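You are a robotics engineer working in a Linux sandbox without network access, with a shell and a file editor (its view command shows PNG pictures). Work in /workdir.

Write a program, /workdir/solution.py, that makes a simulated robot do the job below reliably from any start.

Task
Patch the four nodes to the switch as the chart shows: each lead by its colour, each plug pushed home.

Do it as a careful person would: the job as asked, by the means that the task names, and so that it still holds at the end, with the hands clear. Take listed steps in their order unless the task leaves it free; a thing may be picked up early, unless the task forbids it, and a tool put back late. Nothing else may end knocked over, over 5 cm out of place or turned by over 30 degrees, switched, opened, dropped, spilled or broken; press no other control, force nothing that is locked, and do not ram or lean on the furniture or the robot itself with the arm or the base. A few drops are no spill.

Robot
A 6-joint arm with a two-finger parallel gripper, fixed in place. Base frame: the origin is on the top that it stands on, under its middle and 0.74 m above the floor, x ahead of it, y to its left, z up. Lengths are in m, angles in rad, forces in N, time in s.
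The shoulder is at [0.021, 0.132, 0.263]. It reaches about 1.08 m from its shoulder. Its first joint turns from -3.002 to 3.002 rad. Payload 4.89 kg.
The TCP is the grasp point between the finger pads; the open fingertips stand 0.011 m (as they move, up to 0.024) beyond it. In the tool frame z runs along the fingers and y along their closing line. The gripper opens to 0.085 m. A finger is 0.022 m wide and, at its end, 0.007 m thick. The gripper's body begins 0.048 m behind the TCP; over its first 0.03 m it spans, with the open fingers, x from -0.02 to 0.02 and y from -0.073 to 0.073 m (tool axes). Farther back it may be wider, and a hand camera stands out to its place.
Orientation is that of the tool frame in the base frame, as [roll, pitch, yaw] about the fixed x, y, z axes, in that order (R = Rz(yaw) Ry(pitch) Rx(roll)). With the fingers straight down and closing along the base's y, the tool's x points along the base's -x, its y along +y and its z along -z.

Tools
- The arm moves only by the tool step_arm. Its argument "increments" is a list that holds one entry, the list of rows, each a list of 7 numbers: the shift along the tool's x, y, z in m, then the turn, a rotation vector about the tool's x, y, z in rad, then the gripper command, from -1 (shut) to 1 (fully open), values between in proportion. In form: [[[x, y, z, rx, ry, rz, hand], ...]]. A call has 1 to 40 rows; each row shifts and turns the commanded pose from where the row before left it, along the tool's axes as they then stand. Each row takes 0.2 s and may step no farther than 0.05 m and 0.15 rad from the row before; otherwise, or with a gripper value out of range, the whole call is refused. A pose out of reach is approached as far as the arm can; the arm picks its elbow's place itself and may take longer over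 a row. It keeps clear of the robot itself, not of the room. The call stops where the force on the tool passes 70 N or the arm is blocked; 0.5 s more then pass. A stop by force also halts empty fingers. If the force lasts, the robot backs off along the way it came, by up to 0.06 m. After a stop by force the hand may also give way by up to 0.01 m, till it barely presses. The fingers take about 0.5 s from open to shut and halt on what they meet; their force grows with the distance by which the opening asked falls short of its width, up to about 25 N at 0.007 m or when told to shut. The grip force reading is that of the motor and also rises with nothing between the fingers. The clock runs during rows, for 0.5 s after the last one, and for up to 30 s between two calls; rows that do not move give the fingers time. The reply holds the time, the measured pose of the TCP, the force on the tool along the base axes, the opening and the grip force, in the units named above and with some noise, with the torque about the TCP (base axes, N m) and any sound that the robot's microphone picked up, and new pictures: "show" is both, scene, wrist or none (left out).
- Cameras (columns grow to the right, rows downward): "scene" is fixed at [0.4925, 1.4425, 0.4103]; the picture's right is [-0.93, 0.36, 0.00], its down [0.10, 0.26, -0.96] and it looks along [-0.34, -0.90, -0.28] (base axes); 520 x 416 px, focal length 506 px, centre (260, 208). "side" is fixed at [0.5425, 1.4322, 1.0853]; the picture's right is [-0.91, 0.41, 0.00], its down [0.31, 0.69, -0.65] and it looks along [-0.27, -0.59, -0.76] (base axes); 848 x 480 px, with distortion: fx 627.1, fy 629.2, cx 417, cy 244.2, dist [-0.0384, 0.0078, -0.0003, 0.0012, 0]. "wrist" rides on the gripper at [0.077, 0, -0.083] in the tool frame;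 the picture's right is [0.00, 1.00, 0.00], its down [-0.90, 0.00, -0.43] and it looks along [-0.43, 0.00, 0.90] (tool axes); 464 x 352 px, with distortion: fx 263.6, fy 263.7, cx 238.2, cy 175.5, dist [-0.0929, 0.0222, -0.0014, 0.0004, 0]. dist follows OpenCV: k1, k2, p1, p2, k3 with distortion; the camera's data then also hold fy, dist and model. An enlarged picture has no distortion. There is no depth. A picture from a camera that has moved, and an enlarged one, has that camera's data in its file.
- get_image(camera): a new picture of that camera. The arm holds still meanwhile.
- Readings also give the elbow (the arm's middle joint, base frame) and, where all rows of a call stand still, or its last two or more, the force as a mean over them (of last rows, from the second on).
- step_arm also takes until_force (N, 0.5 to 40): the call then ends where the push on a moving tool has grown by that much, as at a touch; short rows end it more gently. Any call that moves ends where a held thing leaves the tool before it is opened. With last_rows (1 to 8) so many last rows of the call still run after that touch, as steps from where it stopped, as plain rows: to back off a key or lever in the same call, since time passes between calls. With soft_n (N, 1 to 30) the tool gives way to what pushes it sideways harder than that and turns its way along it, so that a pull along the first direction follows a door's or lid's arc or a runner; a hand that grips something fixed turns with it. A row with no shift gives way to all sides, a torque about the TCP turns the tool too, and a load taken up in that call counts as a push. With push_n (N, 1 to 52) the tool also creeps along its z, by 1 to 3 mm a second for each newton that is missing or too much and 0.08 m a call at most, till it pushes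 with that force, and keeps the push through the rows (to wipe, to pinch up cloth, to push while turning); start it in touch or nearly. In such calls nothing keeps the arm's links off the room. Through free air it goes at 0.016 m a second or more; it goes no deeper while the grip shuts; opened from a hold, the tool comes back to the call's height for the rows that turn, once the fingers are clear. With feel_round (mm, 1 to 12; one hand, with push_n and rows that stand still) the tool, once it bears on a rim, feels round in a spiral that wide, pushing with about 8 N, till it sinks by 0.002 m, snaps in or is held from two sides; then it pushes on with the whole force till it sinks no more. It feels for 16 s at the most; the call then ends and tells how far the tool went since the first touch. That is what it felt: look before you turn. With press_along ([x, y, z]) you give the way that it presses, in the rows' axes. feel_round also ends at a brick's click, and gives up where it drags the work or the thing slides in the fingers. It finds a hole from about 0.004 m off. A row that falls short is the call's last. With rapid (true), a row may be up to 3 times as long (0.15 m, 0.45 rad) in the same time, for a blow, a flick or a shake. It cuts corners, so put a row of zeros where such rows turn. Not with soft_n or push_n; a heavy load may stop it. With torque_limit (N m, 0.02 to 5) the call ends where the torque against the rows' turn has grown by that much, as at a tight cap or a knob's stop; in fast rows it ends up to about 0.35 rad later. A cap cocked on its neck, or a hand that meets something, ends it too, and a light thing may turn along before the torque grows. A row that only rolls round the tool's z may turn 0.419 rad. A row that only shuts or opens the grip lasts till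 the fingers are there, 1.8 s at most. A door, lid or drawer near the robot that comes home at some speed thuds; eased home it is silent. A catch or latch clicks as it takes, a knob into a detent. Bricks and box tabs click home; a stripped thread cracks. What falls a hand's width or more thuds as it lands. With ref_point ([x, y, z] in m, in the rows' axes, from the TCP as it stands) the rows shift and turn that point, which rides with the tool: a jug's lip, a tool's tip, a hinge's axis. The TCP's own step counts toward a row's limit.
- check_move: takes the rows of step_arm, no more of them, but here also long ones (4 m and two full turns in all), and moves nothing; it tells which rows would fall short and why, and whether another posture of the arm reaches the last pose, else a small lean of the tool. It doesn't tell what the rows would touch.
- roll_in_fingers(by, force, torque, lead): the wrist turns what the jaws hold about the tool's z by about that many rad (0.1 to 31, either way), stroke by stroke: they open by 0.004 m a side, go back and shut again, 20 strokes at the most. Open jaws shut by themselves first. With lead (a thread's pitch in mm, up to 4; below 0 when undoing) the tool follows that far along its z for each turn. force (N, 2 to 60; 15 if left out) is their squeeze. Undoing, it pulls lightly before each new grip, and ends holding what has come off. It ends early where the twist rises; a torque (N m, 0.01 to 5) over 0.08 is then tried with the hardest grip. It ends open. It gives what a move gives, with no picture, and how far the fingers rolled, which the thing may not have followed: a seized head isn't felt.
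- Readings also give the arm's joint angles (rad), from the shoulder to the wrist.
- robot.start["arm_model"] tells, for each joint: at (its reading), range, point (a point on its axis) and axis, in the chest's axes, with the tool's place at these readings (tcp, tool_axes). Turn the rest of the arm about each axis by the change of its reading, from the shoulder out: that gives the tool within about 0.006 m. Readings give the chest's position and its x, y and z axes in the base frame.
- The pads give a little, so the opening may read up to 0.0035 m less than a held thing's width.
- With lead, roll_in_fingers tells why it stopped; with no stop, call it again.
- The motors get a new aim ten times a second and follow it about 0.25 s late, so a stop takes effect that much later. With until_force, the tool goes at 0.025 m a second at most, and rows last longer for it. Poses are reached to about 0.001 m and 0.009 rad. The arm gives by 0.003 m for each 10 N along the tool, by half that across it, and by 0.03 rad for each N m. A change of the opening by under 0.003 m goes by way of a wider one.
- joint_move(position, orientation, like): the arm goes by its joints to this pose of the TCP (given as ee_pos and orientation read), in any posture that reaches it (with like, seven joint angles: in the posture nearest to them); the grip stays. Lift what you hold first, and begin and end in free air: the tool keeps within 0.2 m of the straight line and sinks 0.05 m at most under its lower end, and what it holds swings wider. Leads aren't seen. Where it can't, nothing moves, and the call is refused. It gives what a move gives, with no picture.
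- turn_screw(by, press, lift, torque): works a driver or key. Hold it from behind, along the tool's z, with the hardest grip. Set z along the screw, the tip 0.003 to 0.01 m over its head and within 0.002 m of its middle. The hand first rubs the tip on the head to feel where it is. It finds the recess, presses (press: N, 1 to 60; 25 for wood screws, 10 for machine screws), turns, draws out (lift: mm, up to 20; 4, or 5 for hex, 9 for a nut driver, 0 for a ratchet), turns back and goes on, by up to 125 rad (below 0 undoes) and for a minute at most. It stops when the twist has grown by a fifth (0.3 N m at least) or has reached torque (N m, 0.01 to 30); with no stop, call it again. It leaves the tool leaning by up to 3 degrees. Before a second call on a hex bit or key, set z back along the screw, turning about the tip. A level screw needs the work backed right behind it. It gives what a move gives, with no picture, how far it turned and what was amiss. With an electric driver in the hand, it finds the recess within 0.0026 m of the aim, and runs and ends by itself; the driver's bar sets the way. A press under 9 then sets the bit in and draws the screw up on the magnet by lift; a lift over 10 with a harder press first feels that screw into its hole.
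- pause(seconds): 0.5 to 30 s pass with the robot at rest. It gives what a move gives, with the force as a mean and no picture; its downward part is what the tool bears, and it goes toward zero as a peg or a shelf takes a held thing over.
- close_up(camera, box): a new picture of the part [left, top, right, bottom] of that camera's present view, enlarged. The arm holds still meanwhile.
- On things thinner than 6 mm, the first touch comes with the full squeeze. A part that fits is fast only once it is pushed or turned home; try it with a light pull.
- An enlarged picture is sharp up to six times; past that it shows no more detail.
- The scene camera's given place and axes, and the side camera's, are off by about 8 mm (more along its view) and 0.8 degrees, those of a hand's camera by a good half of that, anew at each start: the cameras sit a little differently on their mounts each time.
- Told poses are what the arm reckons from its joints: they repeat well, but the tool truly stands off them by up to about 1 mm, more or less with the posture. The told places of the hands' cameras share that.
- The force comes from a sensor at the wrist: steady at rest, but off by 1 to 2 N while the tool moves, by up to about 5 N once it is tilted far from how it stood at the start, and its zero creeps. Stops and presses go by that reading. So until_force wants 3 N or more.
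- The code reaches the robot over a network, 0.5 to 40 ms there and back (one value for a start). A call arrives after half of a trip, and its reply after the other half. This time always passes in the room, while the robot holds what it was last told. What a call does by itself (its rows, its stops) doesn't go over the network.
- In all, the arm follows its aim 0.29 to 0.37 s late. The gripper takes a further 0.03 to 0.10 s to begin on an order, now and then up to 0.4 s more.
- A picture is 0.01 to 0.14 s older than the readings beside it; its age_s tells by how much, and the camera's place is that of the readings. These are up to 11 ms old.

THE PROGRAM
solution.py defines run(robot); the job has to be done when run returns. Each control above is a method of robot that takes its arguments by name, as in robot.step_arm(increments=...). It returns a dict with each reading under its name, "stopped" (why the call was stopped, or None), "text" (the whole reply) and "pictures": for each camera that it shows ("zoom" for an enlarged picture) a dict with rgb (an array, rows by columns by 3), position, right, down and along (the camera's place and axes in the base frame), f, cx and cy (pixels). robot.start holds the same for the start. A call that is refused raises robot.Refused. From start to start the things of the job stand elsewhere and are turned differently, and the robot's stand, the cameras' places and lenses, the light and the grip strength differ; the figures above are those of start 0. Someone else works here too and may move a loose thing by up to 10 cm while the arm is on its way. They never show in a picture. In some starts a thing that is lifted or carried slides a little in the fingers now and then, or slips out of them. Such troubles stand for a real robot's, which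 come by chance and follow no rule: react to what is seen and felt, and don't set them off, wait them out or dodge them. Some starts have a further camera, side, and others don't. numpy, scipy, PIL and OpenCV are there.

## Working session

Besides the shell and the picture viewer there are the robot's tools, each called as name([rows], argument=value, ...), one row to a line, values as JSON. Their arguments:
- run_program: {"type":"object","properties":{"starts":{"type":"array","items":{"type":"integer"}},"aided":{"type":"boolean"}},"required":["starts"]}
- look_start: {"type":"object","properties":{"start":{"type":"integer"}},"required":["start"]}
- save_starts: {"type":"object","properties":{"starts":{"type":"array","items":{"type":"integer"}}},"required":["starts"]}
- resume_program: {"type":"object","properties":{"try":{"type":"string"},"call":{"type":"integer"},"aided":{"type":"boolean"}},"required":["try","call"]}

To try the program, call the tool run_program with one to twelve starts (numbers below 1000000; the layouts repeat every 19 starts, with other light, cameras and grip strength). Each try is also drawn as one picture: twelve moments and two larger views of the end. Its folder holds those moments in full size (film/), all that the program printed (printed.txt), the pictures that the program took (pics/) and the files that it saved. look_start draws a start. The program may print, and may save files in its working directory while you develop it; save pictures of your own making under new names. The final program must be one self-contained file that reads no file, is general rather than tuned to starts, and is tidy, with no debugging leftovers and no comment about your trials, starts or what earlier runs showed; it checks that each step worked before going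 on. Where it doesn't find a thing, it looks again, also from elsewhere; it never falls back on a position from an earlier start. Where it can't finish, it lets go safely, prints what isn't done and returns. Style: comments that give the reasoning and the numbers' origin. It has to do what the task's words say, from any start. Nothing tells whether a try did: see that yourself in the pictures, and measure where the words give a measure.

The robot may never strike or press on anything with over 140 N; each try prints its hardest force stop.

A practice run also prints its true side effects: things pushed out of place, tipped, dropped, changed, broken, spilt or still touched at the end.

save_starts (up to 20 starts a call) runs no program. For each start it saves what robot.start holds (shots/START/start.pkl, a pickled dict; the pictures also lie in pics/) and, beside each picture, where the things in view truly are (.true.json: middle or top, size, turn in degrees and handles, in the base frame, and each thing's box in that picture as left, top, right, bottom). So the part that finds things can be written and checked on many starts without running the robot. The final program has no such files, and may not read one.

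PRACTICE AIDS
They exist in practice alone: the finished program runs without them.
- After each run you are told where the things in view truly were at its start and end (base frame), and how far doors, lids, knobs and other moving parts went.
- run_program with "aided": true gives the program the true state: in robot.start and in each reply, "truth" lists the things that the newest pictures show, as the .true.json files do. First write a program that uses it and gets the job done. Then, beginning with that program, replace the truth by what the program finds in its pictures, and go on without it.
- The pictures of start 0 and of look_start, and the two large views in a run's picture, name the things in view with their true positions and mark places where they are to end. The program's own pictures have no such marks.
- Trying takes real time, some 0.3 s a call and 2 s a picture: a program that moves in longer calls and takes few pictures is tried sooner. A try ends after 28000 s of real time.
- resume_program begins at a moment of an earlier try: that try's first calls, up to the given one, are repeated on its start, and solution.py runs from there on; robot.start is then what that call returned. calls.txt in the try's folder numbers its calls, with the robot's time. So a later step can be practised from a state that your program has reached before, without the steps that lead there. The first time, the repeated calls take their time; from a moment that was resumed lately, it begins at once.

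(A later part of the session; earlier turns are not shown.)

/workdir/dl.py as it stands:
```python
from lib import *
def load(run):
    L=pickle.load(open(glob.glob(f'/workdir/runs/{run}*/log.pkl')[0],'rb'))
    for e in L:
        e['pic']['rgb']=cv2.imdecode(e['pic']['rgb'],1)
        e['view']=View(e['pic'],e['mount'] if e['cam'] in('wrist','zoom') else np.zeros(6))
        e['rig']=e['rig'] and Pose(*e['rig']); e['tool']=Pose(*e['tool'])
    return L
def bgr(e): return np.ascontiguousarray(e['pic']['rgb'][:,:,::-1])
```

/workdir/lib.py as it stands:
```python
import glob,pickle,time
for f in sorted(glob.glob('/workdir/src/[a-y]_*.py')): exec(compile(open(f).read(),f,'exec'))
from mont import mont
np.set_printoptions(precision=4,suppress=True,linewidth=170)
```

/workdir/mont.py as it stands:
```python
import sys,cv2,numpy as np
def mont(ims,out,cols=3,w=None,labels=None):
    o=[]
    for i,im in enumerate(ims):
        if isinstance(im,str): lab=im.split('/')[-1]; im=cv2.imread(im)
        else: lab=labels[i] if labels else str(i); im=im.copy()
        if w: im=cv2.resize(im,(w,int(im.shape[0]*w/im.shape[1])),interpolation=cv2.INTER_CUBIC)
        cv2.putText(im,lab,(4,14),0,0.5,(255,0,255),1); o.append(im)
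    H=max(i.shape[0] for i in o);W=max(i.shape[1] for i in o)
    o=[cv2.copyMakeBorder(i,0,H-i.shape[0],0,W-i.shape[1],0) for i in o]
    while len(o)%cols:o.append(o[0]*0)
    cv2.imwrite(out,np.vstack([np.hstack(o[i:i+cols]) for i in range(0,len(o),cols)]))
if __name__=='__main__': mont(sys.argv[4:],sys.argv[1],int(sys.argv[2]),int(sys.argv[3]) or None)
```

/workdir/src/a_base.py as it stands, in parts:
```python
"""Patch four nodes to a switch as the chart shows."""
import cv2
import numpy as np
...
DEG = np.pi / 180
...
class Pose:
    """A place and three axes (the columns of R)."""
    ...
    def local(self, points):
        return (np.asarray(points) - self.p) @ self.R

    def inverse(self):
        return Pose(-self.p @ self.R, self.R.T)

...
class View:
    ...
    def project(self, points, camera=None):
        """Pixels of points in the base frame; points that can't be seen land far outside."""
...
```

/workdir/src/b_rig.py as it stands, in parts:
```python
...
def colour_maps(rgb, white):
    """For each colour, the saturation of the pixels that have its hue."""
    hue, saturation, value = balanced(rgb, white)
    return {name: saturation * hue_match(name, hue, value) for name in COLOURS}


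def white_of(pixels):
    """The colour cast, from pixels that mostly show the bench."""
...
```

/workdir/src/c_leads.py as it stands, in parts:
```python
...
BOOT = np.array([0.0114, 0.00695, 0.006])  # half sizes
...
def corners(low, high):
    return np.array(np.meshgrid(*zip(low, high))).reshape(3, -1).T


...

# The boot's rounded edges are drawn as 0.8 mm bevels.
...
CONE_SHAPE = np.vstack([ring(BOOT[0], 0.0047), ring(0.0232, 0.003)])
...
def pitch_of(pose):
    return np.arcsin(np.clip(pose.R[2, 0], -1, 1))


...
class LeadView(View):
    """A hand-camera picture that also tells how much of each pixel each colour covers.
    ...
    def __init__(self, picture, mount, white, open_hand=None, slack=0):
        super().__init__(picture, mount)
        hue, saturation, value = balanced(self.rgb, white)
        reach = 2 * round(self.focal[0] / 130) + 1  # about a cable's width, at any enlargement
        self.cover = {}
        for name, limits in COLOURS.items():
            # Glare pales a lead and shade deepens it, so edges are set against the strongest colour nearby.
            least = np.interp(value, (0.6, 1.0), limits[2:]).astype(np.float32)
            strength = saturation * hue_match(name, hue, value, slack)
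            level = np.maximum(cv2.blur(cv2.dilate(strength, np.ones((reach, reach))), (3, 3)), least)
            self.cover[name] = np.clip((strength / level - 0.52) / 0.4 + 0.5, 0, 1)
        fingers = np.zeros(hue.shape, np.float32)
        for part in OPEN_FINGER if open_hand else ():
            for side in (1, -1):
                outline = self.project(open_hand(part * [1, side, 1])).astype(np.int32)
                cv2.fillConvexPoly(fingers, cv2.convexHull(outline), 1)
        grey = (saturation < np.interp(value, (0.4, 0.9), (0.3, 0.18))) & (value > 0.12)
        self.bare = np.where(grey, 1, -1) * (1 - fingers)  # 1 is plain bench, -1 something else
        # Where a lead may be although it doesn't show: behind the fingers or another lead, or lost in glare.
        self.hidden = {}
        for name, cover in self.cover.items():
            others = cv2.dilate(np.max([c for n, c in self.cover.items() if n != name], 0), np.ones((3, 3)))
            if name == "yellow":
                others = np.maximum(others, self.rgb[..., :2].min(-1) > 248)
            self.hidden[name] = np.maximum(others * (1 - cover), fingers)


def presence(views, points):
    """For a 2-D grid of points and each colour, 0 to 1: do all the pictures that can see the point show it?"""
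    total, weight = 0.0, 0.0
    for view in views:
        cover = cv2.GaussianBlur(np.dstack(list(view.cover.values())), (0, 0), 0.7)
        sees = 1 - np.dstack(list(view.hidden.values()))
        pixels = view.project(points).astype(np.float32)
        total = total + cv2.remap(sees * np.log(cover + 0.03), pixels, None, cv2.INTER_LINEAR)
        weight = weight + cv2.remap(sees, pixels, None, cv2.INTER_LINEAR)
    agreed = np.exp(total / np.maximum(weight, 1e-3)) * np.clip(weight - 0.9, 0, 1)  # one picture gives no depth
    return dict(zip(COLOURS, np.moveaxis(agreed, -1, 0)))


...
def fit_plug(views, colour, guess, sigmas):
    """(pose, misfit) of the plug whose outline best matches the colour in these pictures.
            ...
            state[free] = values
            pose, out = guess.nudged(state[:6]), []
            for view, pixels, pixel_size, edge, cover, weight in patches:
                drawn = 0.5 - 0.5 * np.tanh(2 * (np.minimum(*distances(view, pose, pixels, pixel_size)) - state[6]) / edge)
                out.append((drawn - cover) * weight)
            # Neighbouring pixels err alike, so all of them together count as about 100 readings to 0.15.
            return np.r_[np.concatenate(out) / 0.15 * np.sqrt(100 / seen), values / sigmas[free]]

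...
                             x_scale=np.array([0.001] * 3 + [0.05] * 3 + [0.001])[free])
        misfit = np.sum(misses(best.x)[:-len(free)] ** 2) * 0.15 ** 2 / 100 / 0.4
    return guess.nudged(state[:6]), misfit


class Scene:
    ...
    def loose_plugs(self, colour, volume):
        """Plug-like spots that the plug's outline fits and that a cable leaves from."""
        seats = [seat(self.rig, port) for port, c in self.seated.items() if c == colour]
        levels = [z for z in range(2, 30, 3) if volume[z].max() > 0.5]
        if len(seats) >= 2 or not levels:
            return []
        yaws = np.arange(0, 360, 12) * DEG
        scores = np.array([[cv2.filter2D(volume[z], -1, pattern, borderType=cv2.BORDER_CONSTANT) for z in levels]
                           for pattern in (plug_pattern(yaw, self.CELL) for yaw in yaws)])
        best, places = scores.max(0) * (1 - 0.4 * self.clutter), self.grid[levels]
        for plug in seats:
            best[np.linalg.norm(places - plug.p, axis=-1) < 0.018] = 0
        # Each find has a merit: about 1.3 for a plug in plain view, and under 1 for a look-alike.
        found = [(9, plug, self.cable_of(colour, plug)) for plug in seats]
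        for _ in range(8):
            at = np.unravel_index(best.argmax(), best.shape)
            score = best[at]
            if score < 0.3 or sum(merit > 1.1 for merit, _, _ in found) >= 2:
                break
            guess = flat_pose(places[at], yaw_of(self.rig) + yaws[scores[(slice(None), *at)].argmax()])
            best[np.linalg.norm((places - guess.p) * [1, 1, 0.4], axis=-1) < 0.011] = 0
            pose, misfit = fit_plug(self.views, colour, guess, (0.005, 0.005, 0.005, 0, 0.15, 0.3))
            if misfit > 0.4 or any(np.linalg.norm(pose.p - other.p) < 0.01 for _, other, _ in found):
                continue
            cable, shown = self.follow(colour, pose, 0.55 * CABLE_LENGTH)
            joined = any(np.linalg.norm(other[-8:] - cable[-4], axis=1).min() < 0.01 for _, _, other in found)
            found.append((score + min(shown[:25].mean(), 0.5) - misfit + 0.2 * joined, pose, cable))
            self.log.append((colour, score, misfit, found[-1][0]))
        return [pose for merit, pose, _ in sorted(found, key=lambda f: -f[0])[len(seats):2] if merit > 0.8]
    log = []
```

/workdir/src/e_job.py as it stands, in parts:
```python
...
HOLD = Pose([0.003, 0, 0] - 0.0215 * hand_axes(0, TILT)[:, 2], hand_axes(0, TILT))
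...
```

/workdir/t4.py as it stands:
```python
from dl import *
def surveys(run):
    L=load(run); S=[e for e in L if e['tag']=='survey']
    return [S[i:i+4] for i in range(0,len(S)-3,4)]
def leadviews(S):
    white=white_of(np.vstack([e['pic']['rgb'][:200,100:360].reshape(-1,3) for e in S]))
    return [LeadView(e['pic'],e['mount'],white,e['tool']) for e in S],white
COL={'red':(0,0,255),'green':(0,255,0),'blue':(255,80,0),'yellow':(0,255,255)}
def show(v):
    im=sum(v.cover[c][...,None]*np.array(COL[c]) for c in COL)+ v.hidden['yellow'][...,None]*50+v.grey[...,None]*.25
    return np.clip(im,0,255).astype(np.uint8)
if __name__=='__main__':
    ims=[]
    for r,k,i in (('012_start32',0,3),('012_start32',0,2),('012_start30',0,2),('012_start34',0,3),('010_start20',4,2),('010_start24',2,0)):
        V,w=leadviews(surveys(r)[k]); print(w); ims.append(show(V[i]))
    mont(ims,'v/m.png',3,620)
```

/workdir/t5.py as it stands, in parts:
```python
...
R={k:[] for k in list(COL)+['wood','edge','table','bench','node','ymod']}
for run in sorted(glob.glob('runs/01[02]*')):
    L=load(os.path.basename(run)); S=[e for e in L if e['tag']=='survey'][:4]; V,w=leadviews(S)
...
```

View /workdir/v/m2.png

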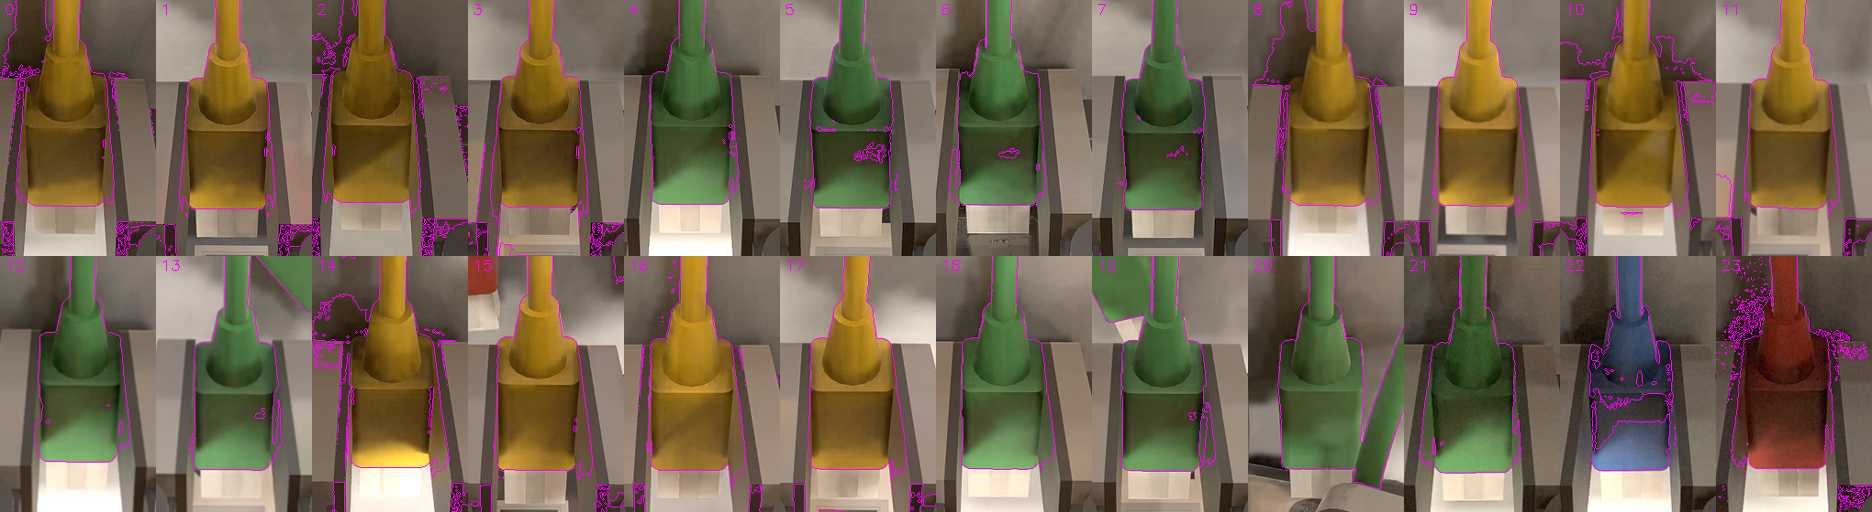

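```bash
cd /workdir && python3 -c "
from dl import *
ims=[]
for s in (38,32,29,34):
    S=[e for e in load('012_start%d'%s) if e['tag']=='chart']; ims+= [bgr(S[0])]+([bgr(S[1])] if s in(32,38) else [])
mont(ims,'v/m.png',3)
"
```

```text
(no output)
```

View /workdir/v/m.png

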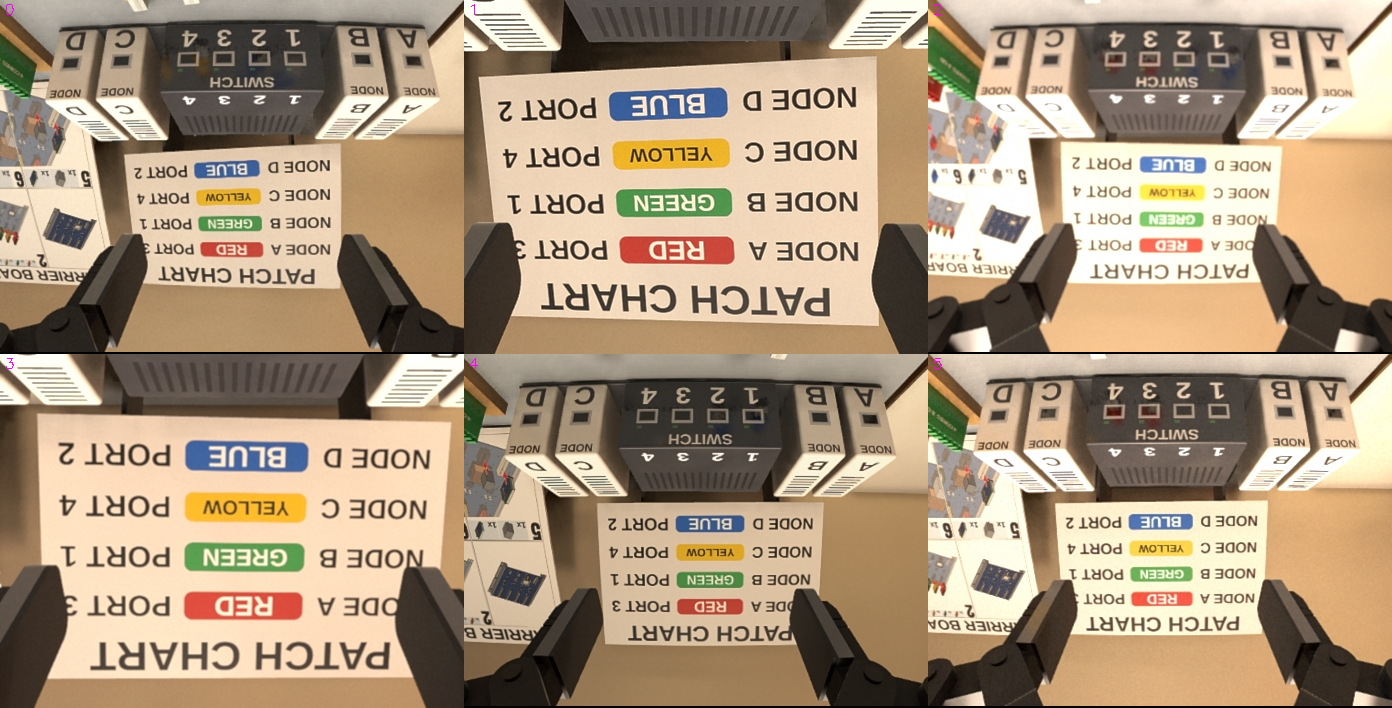

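```bash
cd /workdir && cat > src/d_chart.py <<'EOF'


# ---------------------------------------------------------------- the chart
# Each row reads "NODE <letter>", a badge in the lead's colour, "PORT <digit>".

def find_badges(view):
    """[(colour, corners)] from the top row down, corners from the upper left clockwise; or None."""
    options = []
    for colour, saturation in colour_maps(view.rgb, white_of(view.rgb[view.grey >= np.percentile(view.grey, 75)])).items():
        boxes = []
        for contour in cv2.findContours((saturation > 0.33).astype(np.uint8), cv2.RETR_EXTERNAL, cv2.CHAIN_APPROX_SIMPLE)[0]:
            box = cv2.minAreaRect(contour)
            short, long = sorted(box[1])
            if short > 6 and 2 < long / short < 6 and cv2.contourArea(cv2.convexHull(contour)) > 0.8 * short * long:
                boxes.append((colour, cv2.boxPoints(box), long))
        options.append(boxes)
    down = -view.camera.R[2, :2] / np.linalg.norm(view.camera.R[2, :2])
    right = np.array([down[1], -down[0]])
    for rows in itertools.product(*options):
        rows = sorted(rows, key=lambda row: row[1].mean(0) @ down)
        widths = np.array([long for _, _, long in rows])
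        steps = np.diff([box.mean(0) for _, box, _ in rows], axis=0) / widths.mean()
        if np.ptp(widths) < 0.3 * widths.mean() and np.ptp(steps, axis=0).max() < 0.15 and (steps @ down).max() < 0.7:
            angles = [np.arctan2((box - box.mean(0)) @ down, (box - box.mean(0)) @ right) for _, box, _ in rows]
            return [(colour, box[np.argsort(angle)]) for (colour, box, _), angle in zip(rows, angles)]
    return None


def glyph_code(ink):
    """A glyph brought to one size and blurred, so that its shape counts and its typeface doesn't."""
    x, y, width, height = cv2.boundingRect(ink)
    narrow = int(np.clip(24 * width / height, 4, 20)) if width < 0.55 * height else 20
    code = np.zeros((32, 28), np.float32)
    code[4:28, 14 - narrow // 2:][:, :narrow] = cv2.resize(np.float32(ink[y:y + height, x:x + width] > 0), (narrow, 24))
    code = cv2.GaussianBlur(code, (0, 0), 1.5).ravel()
    return (code - code.mean()) / np.linalg.norm(code - code.mean())


def read_glyphs(glyphs, alphabet):
    """The four glyphs as characters, each one used once; or None if they aren't clear."""
    models = [glyph_code(cv2.putText(np.zeros((120, 120), np.uint8), c, (15, 100), cv2.FONT_HERSHEY_SIMPLEX, 3.5, 255, 13))
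              for c in alphabet]
    likeness = np.array([glyph_code(glyph) for glyph in glyphs]) @ np.transpose(models)
    best = likeness.argmax(1)
    return [alphabet[i] for i in best] if len(set(best)) == 4 and likeness.max(1).min() > 0.5 else None


def read_chart(view):
    """{colour: (node, switch port)}, or None if the picture doesn't show the whole chart clearly."""
    badges = find_badges(view)
    if badges is None:
        return None
    # On the straightened sheet a badge is 160 x 42 px and a row 66 px high, as on the printed one.
    badge = np.array([(-80, -21), (80, -21), (80, 21), (-80, 21)]) + (280, 33)
    straighten = cv2.findHomography(np.vstack([box for _, box in badges]),
                                    np.vstack([badge + (0, 66 * i) for i in range(4)]).astype(np.float32))[0]
    sheet = cv2.warpPerspective(view.grey, straighten, (560, 4 * 66), flags=cv2.INTER_CUBIC)
    paper = cv2.morphologyEx(sheet, cv2.MORPH_CLOSE, np.ones((15, 15)))
    ink = cv2.threshold(np.uint8(np.clip(sheet / (paper + 1), 0, 1) * 255), 0, 1, cv2.THRESH_BINARY_INV | cv2.THRESH_OTSU)[1]
    letters, digits = [], []
    for row in np.split(ink, 4):
        for part, glyphs in ((row[:, :194], letters), (row[:, 366:], digits)):
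            _, labels, stats, _ = cv2.connectedComponentsWithStats(np.ascontiguousarray(part))
            shapes = [i for i, (_, _, width, height, _) in enumerate(stats) if 18 < height < 44 and width > 6]
            if not shapes:
                return None
            glyphs.append(np.uint8(labels == max(shapes, key=lambda i: stats[i, 0])))  # the last one of its words
    nodes, ports = read_glyphs(letters, "ABCD"), read_glyphs(digits, "1234")
    return nodes and ports and {colour: pair for (colour, _), pair in zip(badges, zip(nodes, ports))}
EOF
sed -i 's/^import cv2$/import itertools\n\nimport cv2/' src/a_base.py
python3 - <<'EOF'
from dl import *
import os,lib
og=lib.read_glyphs
def rg(g,a):
    m=[glyph_code(cv2.putText(np.zeros((120,120),np.uint8),c,(15,100),0,3.5,255,13)) for c in a]
    l=np.sort(np.array([glyph_code(x) for x in g])@np.transpose(m),1); print('  ',l[:,-1].round(2),(l[:,-1]-l[:,-2]).round(2),end=''); return og(g,a)
lib.read_glyphs=rg
for run in sorted(glob.glob('runs/01[02]*')):
    S=[e for e in load(os.path.basename(run)) if e['tag']=='chart']
    r=read_chart(S[1]['view']); print(run,find_badges(S[0]['view']) is not None,r and ''.join(k[0]+''.join(v) for k,v in r.items()))
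EOF
```

```text
   [0.97 0.98 0.99 0.98] [0.52 0.13 0.21 0.15]   [0.85 0.68 0.88 0.97] [0.08 0.01 0.15 0.33]runs/010_start20 True rA3gB1yC4bD2
   [0.96 0.95 0.99 0.99] [0.5  0.11 0.21 0.13]   [0.6  0.59 0.9  0.96] [0.04 0.03 0.12 0.32]runs/010_start21 False None
   [0.96 0.98 0.99 1.  ] [0.52 0.14 0.19 0.13]   [0.85 0.68 0.86 0.96] [0.07 0.04 0.14 0.33]runs/010_start24 True None
   [0.97 0.96 0.98 0.99] [0.5  0.1  0.23 0.13]   [0.7  0.7  0.88 0.97] [0.07 0.08 0.14 0.33]runs/012_start29 True None
   [0.95 0.98 0.98 0.99] [0.42 0.13 0.23 0.14]   [0.72 0.57 0.88 0.95] [0.14 0.21 0.12 0.31]runs/012_start30 False None
   [0.95 0.97 0.99 1.  ] [0.48 0.13 0.24 0.13]   [0.76 0.58 0.89 0.97] [0.21 0.03 0.13 0.36]runs/012_start31 True None
   [0.96 0.97 0.97 0.99] [0.49 0.13 0.25 0.13]   [0.57 0.64 0.88 0.97] [0.04 0.05 0.14 0.35]runs/012_start32 False None
   [0.96 0.98 0.99 0.98] [0.5  0.11 0.22 0.14]   [0.54 0.68 0.9  0.98] [0.04 0.04 0.13 0.36]runs/012_start34 False None
   [0.97 0.97 0.99 0.99] [0.52 0.11 0.19 0.15]   [0.87 0.65 0.91 0.97] [0.09 0.09 0.17 0.38]runs/012_start37 True None
   [0.97 0.95 0.98 0.99] [0.5  0.13 0.22 0.14]   [0.6  0.67 0.87 0.96] [0.07 0.01 0.12 0.36]runs/012_start38 True None
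```

```bash
cd /workdir && python3 - <<'EOF'
s=open('src/d_chart.py').read()
s=s.replace("    narrow = int(np.clip(24 * width / height, 4, 20)) if width < 0.55 * height else 20\n","    narrow = int(np.clip(32 * width / height, 4, 20))\n")
s=s.replace('''    models = [glyph_code(cv2.putText(np.zeros((120, 120), np.uint8), c, (15, 100), cv2.FONT_HERSHEY_SIMPLEX, 3.5, 255, 13))
              for c in alphabet]
    likeness = np.array([glyph_code(glyph) for glyph in glyphs]) @ np.transpose(models)
''','''    models = [[glyph_code(cv2.putText(np.zeros((120, 120), np.uint8), c, (15, 100), font, 3.5, 255, 12)) for c in alphabet]
              for font in (cv2.FONT_HERSHEY_SIMPLEX, cv2.FONT_HERSHEY_COMPLEX)]
    likeness = np.inner([glyph_code(glyph) for glyph in glyphs], models).max(1)
    print('  ',np.sort(likeness)[:,-1].round(2),np.diff(np.sort(likeness))[:,-1].round(2),end='')
''')
open('src/d_chart.py','w').write(s)
EOF
python3 - <<'EOF'
from dl import *
import os,lib
for run in sorted(glob.glob('runs/01[02]*')):
    S=[e for e in load(os.path.basename(run)) if e['tag']=='chart']
    r=read_chart(S[1]['view']); print(run,r and ''.join(k[0]+''.join(v) for k,v in r.items()))
EOF
sed -i "/print('  ',np.sort(likeness)/d" src/d_chart.py; sed -i 's/likeness.max(1).min() > 0.5/likeness.max(1).min() > 0.7/' src/d_chart.py
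```

```text
   [0.97 0.96 0.98 0.95] [0.43 0.15 0.22 0.13]   [0.93 0.95 0.9  0.97] [0.1  0.28 0.13 0.21]runs/010_start20 rA3gB1yC4bD2
   [0.97 0.93 0.98 0.97] [0.4  0.13 0.23 0.12]   [0.78 0.92 0.92 0.96] [0.2  0.24 0.12 0.2 ]runs/010_start21 None
   [0.96 0.96 0.99 0.98] [0.4  0.16 0.21 0.11]   [0.93 0.95 0.88 0.95] [0.11 0.27 0.12 0.19]runs/010_start24 rA3gB1yC4bD2
   [0.97 0.93 0.98 0.97] [0.4  0.12 0.25 0.11]   [0.73 0.94 0.9  0.97] [0.05 0.24 0.12 0.21]runs/012_start29 None
   [0.95 0.97 0.98 0.99] [0.36 0.15 0.25 0.13]   [0.74 0.57 0.91 0.94] [0.14 0.17 0.12 0.19]runs/012_start30 None
   [0.96 0.95 0.99 0.98] [0.38 0.14 0.26 0.11]   [0.8  0.93 0.92 0.97] [0.1  0.26 0.14 0.24]runs/012_start31 None
   [0.96 0.97 0.97 0.97] [0.4  0.15 0.27 0.11]   [0.78 0.96 0.91 0.97] [0.24 0.33 0.12 0.23]runs/012_start32 None
   [0.96 0.97 0.98 0.96] [0.4  0.13 0.24 0.12]   [0.77 0.96 0.92 0.98] [0.26 0.29 0.13 0.24]runs/012_start34 None
   [0.97 0.96 0.98 0.98] [0.41 0.13 0.21 0.13]   [0.95 0.95 0.93 0.97] [0.11 0.3  0.16 0.23]runs/012_start37 rA3gB1yC4bD2
   [0.98 0.92 0.98 0.96] [0.41 0.13 0.24 0.11]   [0.78 0.94 0.89 0.96] [0.22 0.28 0.11 0.23]runs/012_start38 None
```

```bash
cd /workdir && python3 - <<'EOF'
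s=open('src/c_leads.py').read()
s=s.replace('''# The boot's rounded edges are drawn as 0.8 mm bevels.
BOOT_SHAPE = np.vstack([corners(-half, half) for half in BOOT - 0.0008 * (1 - np.eye(3))])''','''# The boot's four long edges are rounded; they are drawn as 0.8 mm bevels.
BOOT_SHAPE = np.vstack([corners(-half, half) for half in BOOT - [(0, 0.0008, 0), (0, 0, 0.0008)]])''')
s=s.replace("max_nfev=12, ftol=2e-3,\n","max_nfev=12, ftol=2e-3, loss=\"soft_l1\",\n                             f_scale=3 * np.sqrt(100 / seen),")
s=s.replace('''

def presence(''','''
    def mask_out(self, points):
        """Nothing is read from where the convex hull of these points shows."""
        for hidden in self.hidden.values():
            cv2.fillConvexPoly(hidden, cv2.convexHull(self.project(points).astype(np.int32)), 1)


def presence(''')
s=s.replace("self.hidden[name] = np.maximum(others * (1 - cover), fingers)","self.hidden[name] = np.maximum(others * (1 - cover), fingers).astype(np.float32)")
s=s.replace("self.log.append((colour, score, misfit, found[-1][0]))","self.log.append((colour, score, misfit, found[-1][0]))  #DBG").replace("    log = []","    log = []  #DBG")
open('src/c_leads.py','w').write(s)
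EOF
grep -n "least_squares(misses" -A3 src/c_leads.py
cat > t8.py <<'EOF'
from t6 import *
import lib
D=[]
for run in ('010_start20','010_start21','010_start24'):
    L=load(run); V,w=leadviews([e for e in L if e['tag']=='survey'][:4])
    for i,e in enumerate(L):
        if e['tag'][:4] in('hove',) and e['cam']=='zoom' and e['opening']>.01:
            v=LeadView(e['pic'],e['mount'],w,slack=8); g=e['tool']*HOLD.inverse()
            T=[t for t in e['truth'] if 'plug' in t['name']]
            t=min(T,key=lambda t:np.linalg.norm(g.p-t['centre'])); col=t['name'].split()[0]
            for s in(1,-1): v.mask_out(g(corners((-.016,s*.0052,-.006),(.013,s*.012,.006))))
            p,m=fit_plug([v],col,g,(.005,.0005,.005,0,.2,0))
            a=L[i-4]; va=LeadView(a['pic'],a['mount'],w); g0=L[i-2]['tool']*HOLD.inverse(); g1=Pose(g0.p,g0.R); g1.p[2]=e['rig'].p[2]+.006
            q,m2=fit_plug([va],col,g1,(.003,.003,0,0,0,.1))
            print(run,col,e['tag'],(g.local(p.p)*1000).round(1),round((pitch_of(p)-pitch_of(g))/DEG,1),round(m,3),'bench',(g0.local(q.p)*1000).round(1),round(m2,3))
EOF
python3 t8.py
```

```text
168:        best = least_squares(misses, state[free], max_nfev=12, ftol=2e-3, loss="soft_l1",
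169-                             f_scale=3 * np.sqrt(100 / seen),                             x_scale=np.array([0.001] * 3 + [0.05] * 3 + [0.001])[free])
170-        misfit = np.sum(misses(best.x)[:-len(free)] ** 2) * 0.15 ** 2 / 100 / 0.4
171-    return guess.nudged(state[:6]), misfit
010_start20 yellow hover4 [-9.   0.8 -7.6] -6.7 0.007 bench [ 0.5 -0.4 -0.6] 0.052
010_start20 yellow hoverC [-9.6  0.8 -8.1] -6.6 0.01 bench [ 1.  -0.9 -0.2] 0.045
010_start20 green hoverB [-9.8  0.6 -7.9] -6.8 0.012 bench [ 0.8  0.1 -0.2] 0.035
010_start20 green hover1 [-9.2  0.7 -5.9] -6.0 0.011 bench [ 0.2 -0.3  0.8] 0.041
010_start21 yellow hover4 [-10.7  -0.5 -10.3] -7.6 0.008 bench [ 1.6  0.3 -0.8] 0.062
010_start21 yellow hoverC [-8.4 -0.5 -7.2] -5.9 0.016 bench [ 1.2  0.5 -0.1] 0.063
010_start21 green hoverB [-12.4  -1.4  -8.5] -7.5 0.016 bench [-0.7  0.2  0.2] 0.038
010_start24 yellow hover4 [-10.1   0.   -8.1] -13.6 0.008 bench [0.3 2.3 0.5] 0.142
010_start24 yellow hoverC [-8.  -0.2 -6.4] -6.1 0.01 bench [ 0.9 -0.1  0.5] 0.058
010_start24 green hoverB [-7.   1.5 -6.7] -15.5 0.2 bench [0.9 0.1 1. ] 0.04
```

```bash
cd /workdir && ls -la . src runs && cat src/a_base.py
```

```text
.:
total 132
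drwxr-xr-x  8 agent agent  4096 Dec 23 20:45 .
drwxr-xr-x 22 root  root   4096 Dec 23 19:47 ..
-rw-r--r--  1 agent agent   422 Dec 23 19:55 ba0.pkl
-rw-r--r--  1 agent agent  2502 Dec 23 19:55 ba0.py
-rw-r--r--  1 agent agent   751 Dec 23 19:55 dev.py
-rw-r--r--  1 agent agent  1034 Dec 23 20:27 devlog.py
-rw-r--r--  1 agent agent  2347 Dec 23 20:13 devx.py
-rw-r--r--  1 agent agent   427 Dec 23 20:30 dl.py
-rw-r--r--  1 agent agent   392 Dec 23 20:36 ex.py
-rw-r--r--  1 agent agent  2545 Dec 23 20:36 exlib.py
-rw-r--r--  1 agent agent   201 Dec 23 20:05 lib.py
-rw-r--r--  1 agent agent   774 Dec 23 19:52 mont.py
drwxr-xr-x  2 agent agent  4096 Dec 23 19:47 pics
drwxr-xr-x 21 agent agent  4096 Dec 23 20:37 runs
drwxr-xr-x 21 agent agent  4096 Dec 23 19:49 shots
-rw-r--r--  1 agent agent 26246 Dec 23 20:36 solution.py
drwxr-xr-x  2 agent agent  4096 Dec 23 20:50 src
drwxr-xr-x  3 agent agent  4096 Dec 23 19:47 start0
-rw-r--r--  1 agent agent  1532 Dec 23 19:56 t1.py
-rw-r--r--  1 agent agent   771 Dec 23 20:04 t2.py
-rw-r--r--  1 agent agent   378 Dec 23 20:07 t3.py
-rw-r--r--  1 agent agent   856 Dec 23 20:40 t4.py
-rw-r--r--  1 agent agent  1790 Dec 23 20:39 t5.py
-rw-r--r--  1 agent agent  1666 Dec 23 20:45 t6.py
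-rw-r--r--  1 agent agent  1397 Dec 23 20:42 t7.py
-rw-r--r--  1 agent agent  1023 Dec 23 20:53 t8.py
drwxr-xr-x  2 agent agent  4096 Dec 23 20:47 v

runs:
total 84
drwxr-xr-x 21 agent agent 4096 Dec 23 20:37 .
drwxr-xr-x  8 agent agent 4096 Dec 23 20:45 ..
drwxr-xr-x  3 agent agent 4096 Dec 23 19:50 002_start18
drwxr-xr-x  4 agent agent 4096 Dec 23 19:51 003_start7
drwxr-xr-x  4 agent agent 4096 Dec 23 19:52 004_start7
drwxr-xr-x  4 agent agent 4096 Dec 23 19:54 005_start7
drwxr-xr-x  4 agent agent 4096 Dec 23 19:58 006_start7
drwxr-xr-x  4 agent agent 4096 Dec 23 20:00 007_start7
drwxr-xr-x  4 agent agent 4096 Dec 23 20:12 008_start7
drwxr-xr-x  4 agent agent 4096 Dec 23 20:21 009_start7
drwxr-xr-x  4 agent agent 4096 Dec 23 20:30 010_start20
drwxr-xr-x  4 agent agent 4096 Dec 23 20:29 010_start21
drwxr-xr-x  4 agent agent 4096 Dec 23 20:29 010_start24
drwxr-xr-x  4 agent agent 4096 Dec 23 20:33 011_start22
drwxr-xr-x  4 agent agent 4096 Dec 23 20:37 012_start29
drwxr-xr-x  4 agent agent 4096 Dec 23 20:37 012_start30
drwxr-xr-x  4 agent agent 4096 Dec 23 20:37 012_start31
drwxr-xr-x  4 agent agent 4096 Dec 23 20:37 012_start32
drwxr-xr-x  4 agent agent 4096 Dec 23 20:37 012_start34
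drwxr-xr-x  4 agent agent 4096 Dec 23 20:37 012_start37
drwxr-xr-x  4 agent agent 4096 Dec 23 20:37 012_start38

src:
total 64
drwxr-xr-x 2 agent agent  4096 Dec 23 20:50 .
drwxr-xr-x 8 agent agent  4096 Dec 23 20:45 ..
-rw-r--r-- 1 agent agent  9839 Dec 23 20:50 a_base.py
-rw-r--r-- 1 agent agent  8908 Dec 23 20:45 b_rig.py
-rw-r--r-- 1 agent agent 15170 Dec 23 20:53 c_leads.py
-rw-r--r-- 1 agent agent  4196 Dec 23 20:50 d_chart.py
-rw-r--r-- 1 agent agent  4367 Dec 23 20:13 e_job.py
"""Patch four nodes to a switch as the chart shows."""
import itertools

import cv2
import numpy as np
from scipy.ndimage import gaussian_filter1d, map_coordinates
from scipy.optimize import least_squares
from scipy.spatial.transform import Rotation

UP = np.array([0.0, 0.0, 1.0])
DEG = np.pi / 180


class Trouble(Exception):
    """A step that didn't work out; the text says which."""


def turn(vector):
    return Rotation.from_rotvec(vector).as_matrix()


def turn_between(a, b):
    """Rotation vector, in the axes of a, that takes the axes a to the axes b."""
    return Rotation.from_matrix(a.T @ b).as_rotvec()


def wrap(angle):
    return (angle + np.pi) % (2 * np.pi) - np.pi


def heading(vector):
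    return np.arctan2(vector[1], vector[0])


class Pose:
    """A place and three axes (the columns of R)."""

    def __init__(self, p=(0, 0, 0), R=np.eye(3)):
        self.p, self.R = np.array(p, float), np.array(R, float)

    def __call__(self, points):
        return np.asarray(points) @ self.R.T + self.p

    def __mul__(self, other):
        return Pose(self(other.p), self.R @ other.R)

    def local(self, points):
        return (np.asarray(points) - self.p) @ self.R

    def inverse(self):
        return Pose(-self.p @ self.R, self.R.T)

    def shifted(self, by):
        return Pose(self.p + by, self.R)

    def nudged(self, six):
        """Shifted and turned along and about its own axes."""
        return self * Pose(six[:3], turn(six[3:]))


def flat_pose(p, yaw):
    return Pose(p, turn(yaw * UP))


def hand_axes(yaw, tilt):
    """Fingers down with the camera on the side `yaw`, then the wrist leaned that way by `tilt`."""
    return turn(yaw * UP) @ turn([0, tilt, 0]) @ np.diag([1.0, -1.0, -1.0])


# ---------------------------------------------------------------- the arm

class Arm:
    """Turns goal poses into rows of step_arm, and knows which poses the joints allow."""

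    def __init__(self, robot):
        self.robot = robot
        self.model = {k: np.array(v, float) for k, v in robot.start["arm_model"].items()}
        self.chest = Pose(robot.start["chest position"], np.array(robot.start["chest axes"]).T)
        self.reading = robot.start
        self.aim = self.pose  # rows add to the commanded pose, not to the measured one
        self.grip = 1.0

    @property
    def pose(self):
        return Pose(self.reading["ee_pos"], Rotation.from_euler("xyz", self.reading["orientation"]).as_matrix())

    @property
    def joints(self):
        return np.array(self.reading["joint angles"])

    @property
    def force(self):
        return np.array(self.reading.get("mean force", self.reading["wrist_force"]))

    @property
    def opening(self):
        return self.reading["gripper_width"]

    def forward(self, joints):
        """The tool's pose and its Jacobian at these joint angles."""
        m, link, lines = self.model, self.chest, []
        for angle, point, axis in zip(joints - m["at"], m["point"], m["axis"]):
            lines.append((link(point), link.R @ axis))
            R = cv2.Rodrigues(axis * angle)[0]
            link = link * Pose(point - R @ point, R)
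        tool = link * Pose(m["tcp"], m["tool_axes"].T)
        points, axes = np.array(lines).transpose(1, 0, 2)
        return tool, np.hstack([np.cross(axes, tool.p - points), axes]).T

    def solve(self, goal, joints, spare=0.04):
        """Joint angles near `joints` for this pose, `spare` rad clear of their ends; else None."""
        for _ in range(25):
            tool, J = self.forward(joints)
            miss = np.r_[goal.p - tool.p, cv2.Rodrigues(goal.R @ tool.R.T)[0].ravel()]
            if np.abs(miss).max() < 5e-4:
                low, high = self.model["range"].T
                # An elbow bent by under 0.25 rad is too near the stretched arm to move finely.
                inside = (low == high) | ((joints > low + spare) & (joints < high - spare))
                return joints if inside.all() and joints[3] > 0.25 else None
            step = J.T @ np.linalg.solve(J @ J.T + 1e-5 * np.eye(6), miss)
            joints = joints + step * min(1.0, 0.4 / np.abs(step).max())
        return None

    @staticmethod
    def line(start, goal, step, laps=0):
        """Poses on a straight line; `laps` adds whole turns about the vertical."""
        spin = wrap(heading(goal.R[:, 1]) - heading(start.R[:, 1]))
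        rest = turn_between(start.R, turn(-spin * UP) @ goal.R)
        spin += 2 * np.pi * laps
        angle = abs(spin) + np.linalg.norm(rest)
        n = int(max(1, np.ceil(np.linalg.norm(goal.p - start.p) / step), np.ceil(angle / min(0.14, 5 * step))))
        return [Pose(start.p + (goal.p - start.p) * t, turn(spin * t * UP) @ start.R @ turn(rest * t))
                for t in np.arange(1, n + 1) / n]

    def route(self, goals, step=0.045, either_way=True, start=None):
        """(poses, last joint angles) of a path through the goals that the joints allow, or None.

        The last joint has less than one turn, so the hand may have to turn the long way round.
        """
        at, joints = start or (self.aim, self.joints)
        poses = []
        for goal in goals:
            for laps in (0, 1, -1) if either_way else (0,):
                reached = joints
                for pose in self.line(at, goal, 0.12, laps):
                    reached = self.solve(pose, reached)
                    if reached is None:
                        break
                if reached is not None:
                    poses += self.line(at, goal, step, laps)
                    at, joints = goal, reached
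                    break
            else:
                return None
        return poses, joints

    def send(self, poses, rest=1, **options):
        """Runs through the poses, then stands for `rest` rows. False if a call ended early."""
        poses = list(poses)
        poses += [poses[-1] if poses else self.aim] * rest
        for first in range(0, len(poses), 40):
            rows = []
            for pose in poses[first:first + 40]:
                rows.append([*self.aim.local(pose.p), *turn_between(self.aim.R, pose.R), self.grip])
                self.aim = pose
            self.reading = self.robot.step_arm(increments=[np.array(rows).tolist()], **options)
            cut_short = self.reading["stopped"] or "out of reach" in self.reading["text"]
            if cut_short or "push_n" in options:
                self.aim = self.pose
            if cut_short:
                return False
        return True

    def move(self, *goals, step=0.045, either_way=True, **options):
        route = self.route(goals, step, either_way)
        if route is None:
            raise Trouble("a pose is out of reach")
        return self.send(route[0], **options)

    def shift(self, by, step=0.01, **options):
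        return self.send(self.line(self.aim, self.aim.shifted(by), step), **options)

    def settle_at(self, goal, within=0.0003, tries=4):
        """Trims the aim till the measured pose is at the goal; the joints have about 1 mm of play."""
        for _ in range(tries):
            miss, twist = goal.p - self.pose.p, turn_between(self.pose.R, goal.R)
            if np.linalg.norm(miss) < within and np.linalg.norm(twist) < 0.012:
                return
            twist = twist * (np.linalg.norm(twist) > 0.008)
            self.send(self.line(self.aim, Pose(self.aim.p + miss, self.aim.R @ turn(twist)), 0.01))

    def set_opening(self, width):
        """The command runs from -1 to 1 over the gripper's 0.085 m; it takes effect with the next rows."""
        self.grip = float(np.clip(2 * width / 0.085 - 1, -1, 1))

    def open_to(self, width):
        self.set_opening(width)
        self.send([], rest=3)


# ---------------------------------------------------------------- pictures

class View:
    """A picture with its camera. `mount` corrects the told place of the hand camera."""

    def __init__(self, picture, mount=np.zeros(6)):
        self.rgb = picture["rgb"]
        self.size = np.array(self.rgb.shape[1::-1])
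        axes = np.column_stack([picture["right"], picture["down"], picture["along"]])
        self.told = Pose(picture["position"], Rotation.from_matrix(axes).as_matrix())
        self.camera = self.told.nudged(mount)
        self.focal = np.array([picture["f"], picture.get("fy", picture["f"])])
        self.centre = np.array([picture["cx"], picture["cy"]]) - 0.5  # OpenCV counts from a pixel's middle
        self.dist = picture.get("dist")

    def project(self, points, camera=None):
        """Pixels of points in the base frame; points that can't be seen land far outside."""
        c = (camera or self.camera).local(points)
        depth = np.maximum(c[..., 2], 1e-6)
        x, y = np.clip(c[..., 0] / depth, -2, 2), np.clip(c[..., 1] / depth, -2, 2)
        if self.dist is not None:
            k1, k2, p1, p2, k3 = self.dist
            r = x * x + y * y
            gain = 1 + r * (k1 + r * (k2 + r * k3))
            x, y = (x * gain + 2 * p1 * x * y + p2 * (r + 2 * x * x),
                    y * gain + p1 * (r + 2 * y * y) + 2 * p2 * x * y)
        return np.stack([x, y], -1) * self.focal + self.centre

    def holds(self, pixels, border=0):
        return np.all((pixels >= border) & (pixels <= self.size - 1 - border), axis=-1)

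    def sample(self, image, points):
        """The image's values at a 2-D grid of points, 0 outside the picture."""
        pixels = self.project(points).astype(np.float32)
        return cv2.remap(image, pixels[..., 0], pixels[..., 1], cv2.INTER_LINEAR)

    @property
    def grey(self):
        return self.rgb.astype(np.float32).mean(-1)


def plane_grid(pose, xs, ys):
    """Points of the pose's x-y plane; rows follow ys and columns xs."""
    x, y = np.meshgrid(xs, ys)
    return pose(np.stack([x, y, np.zeros_like(x)], -1))
```

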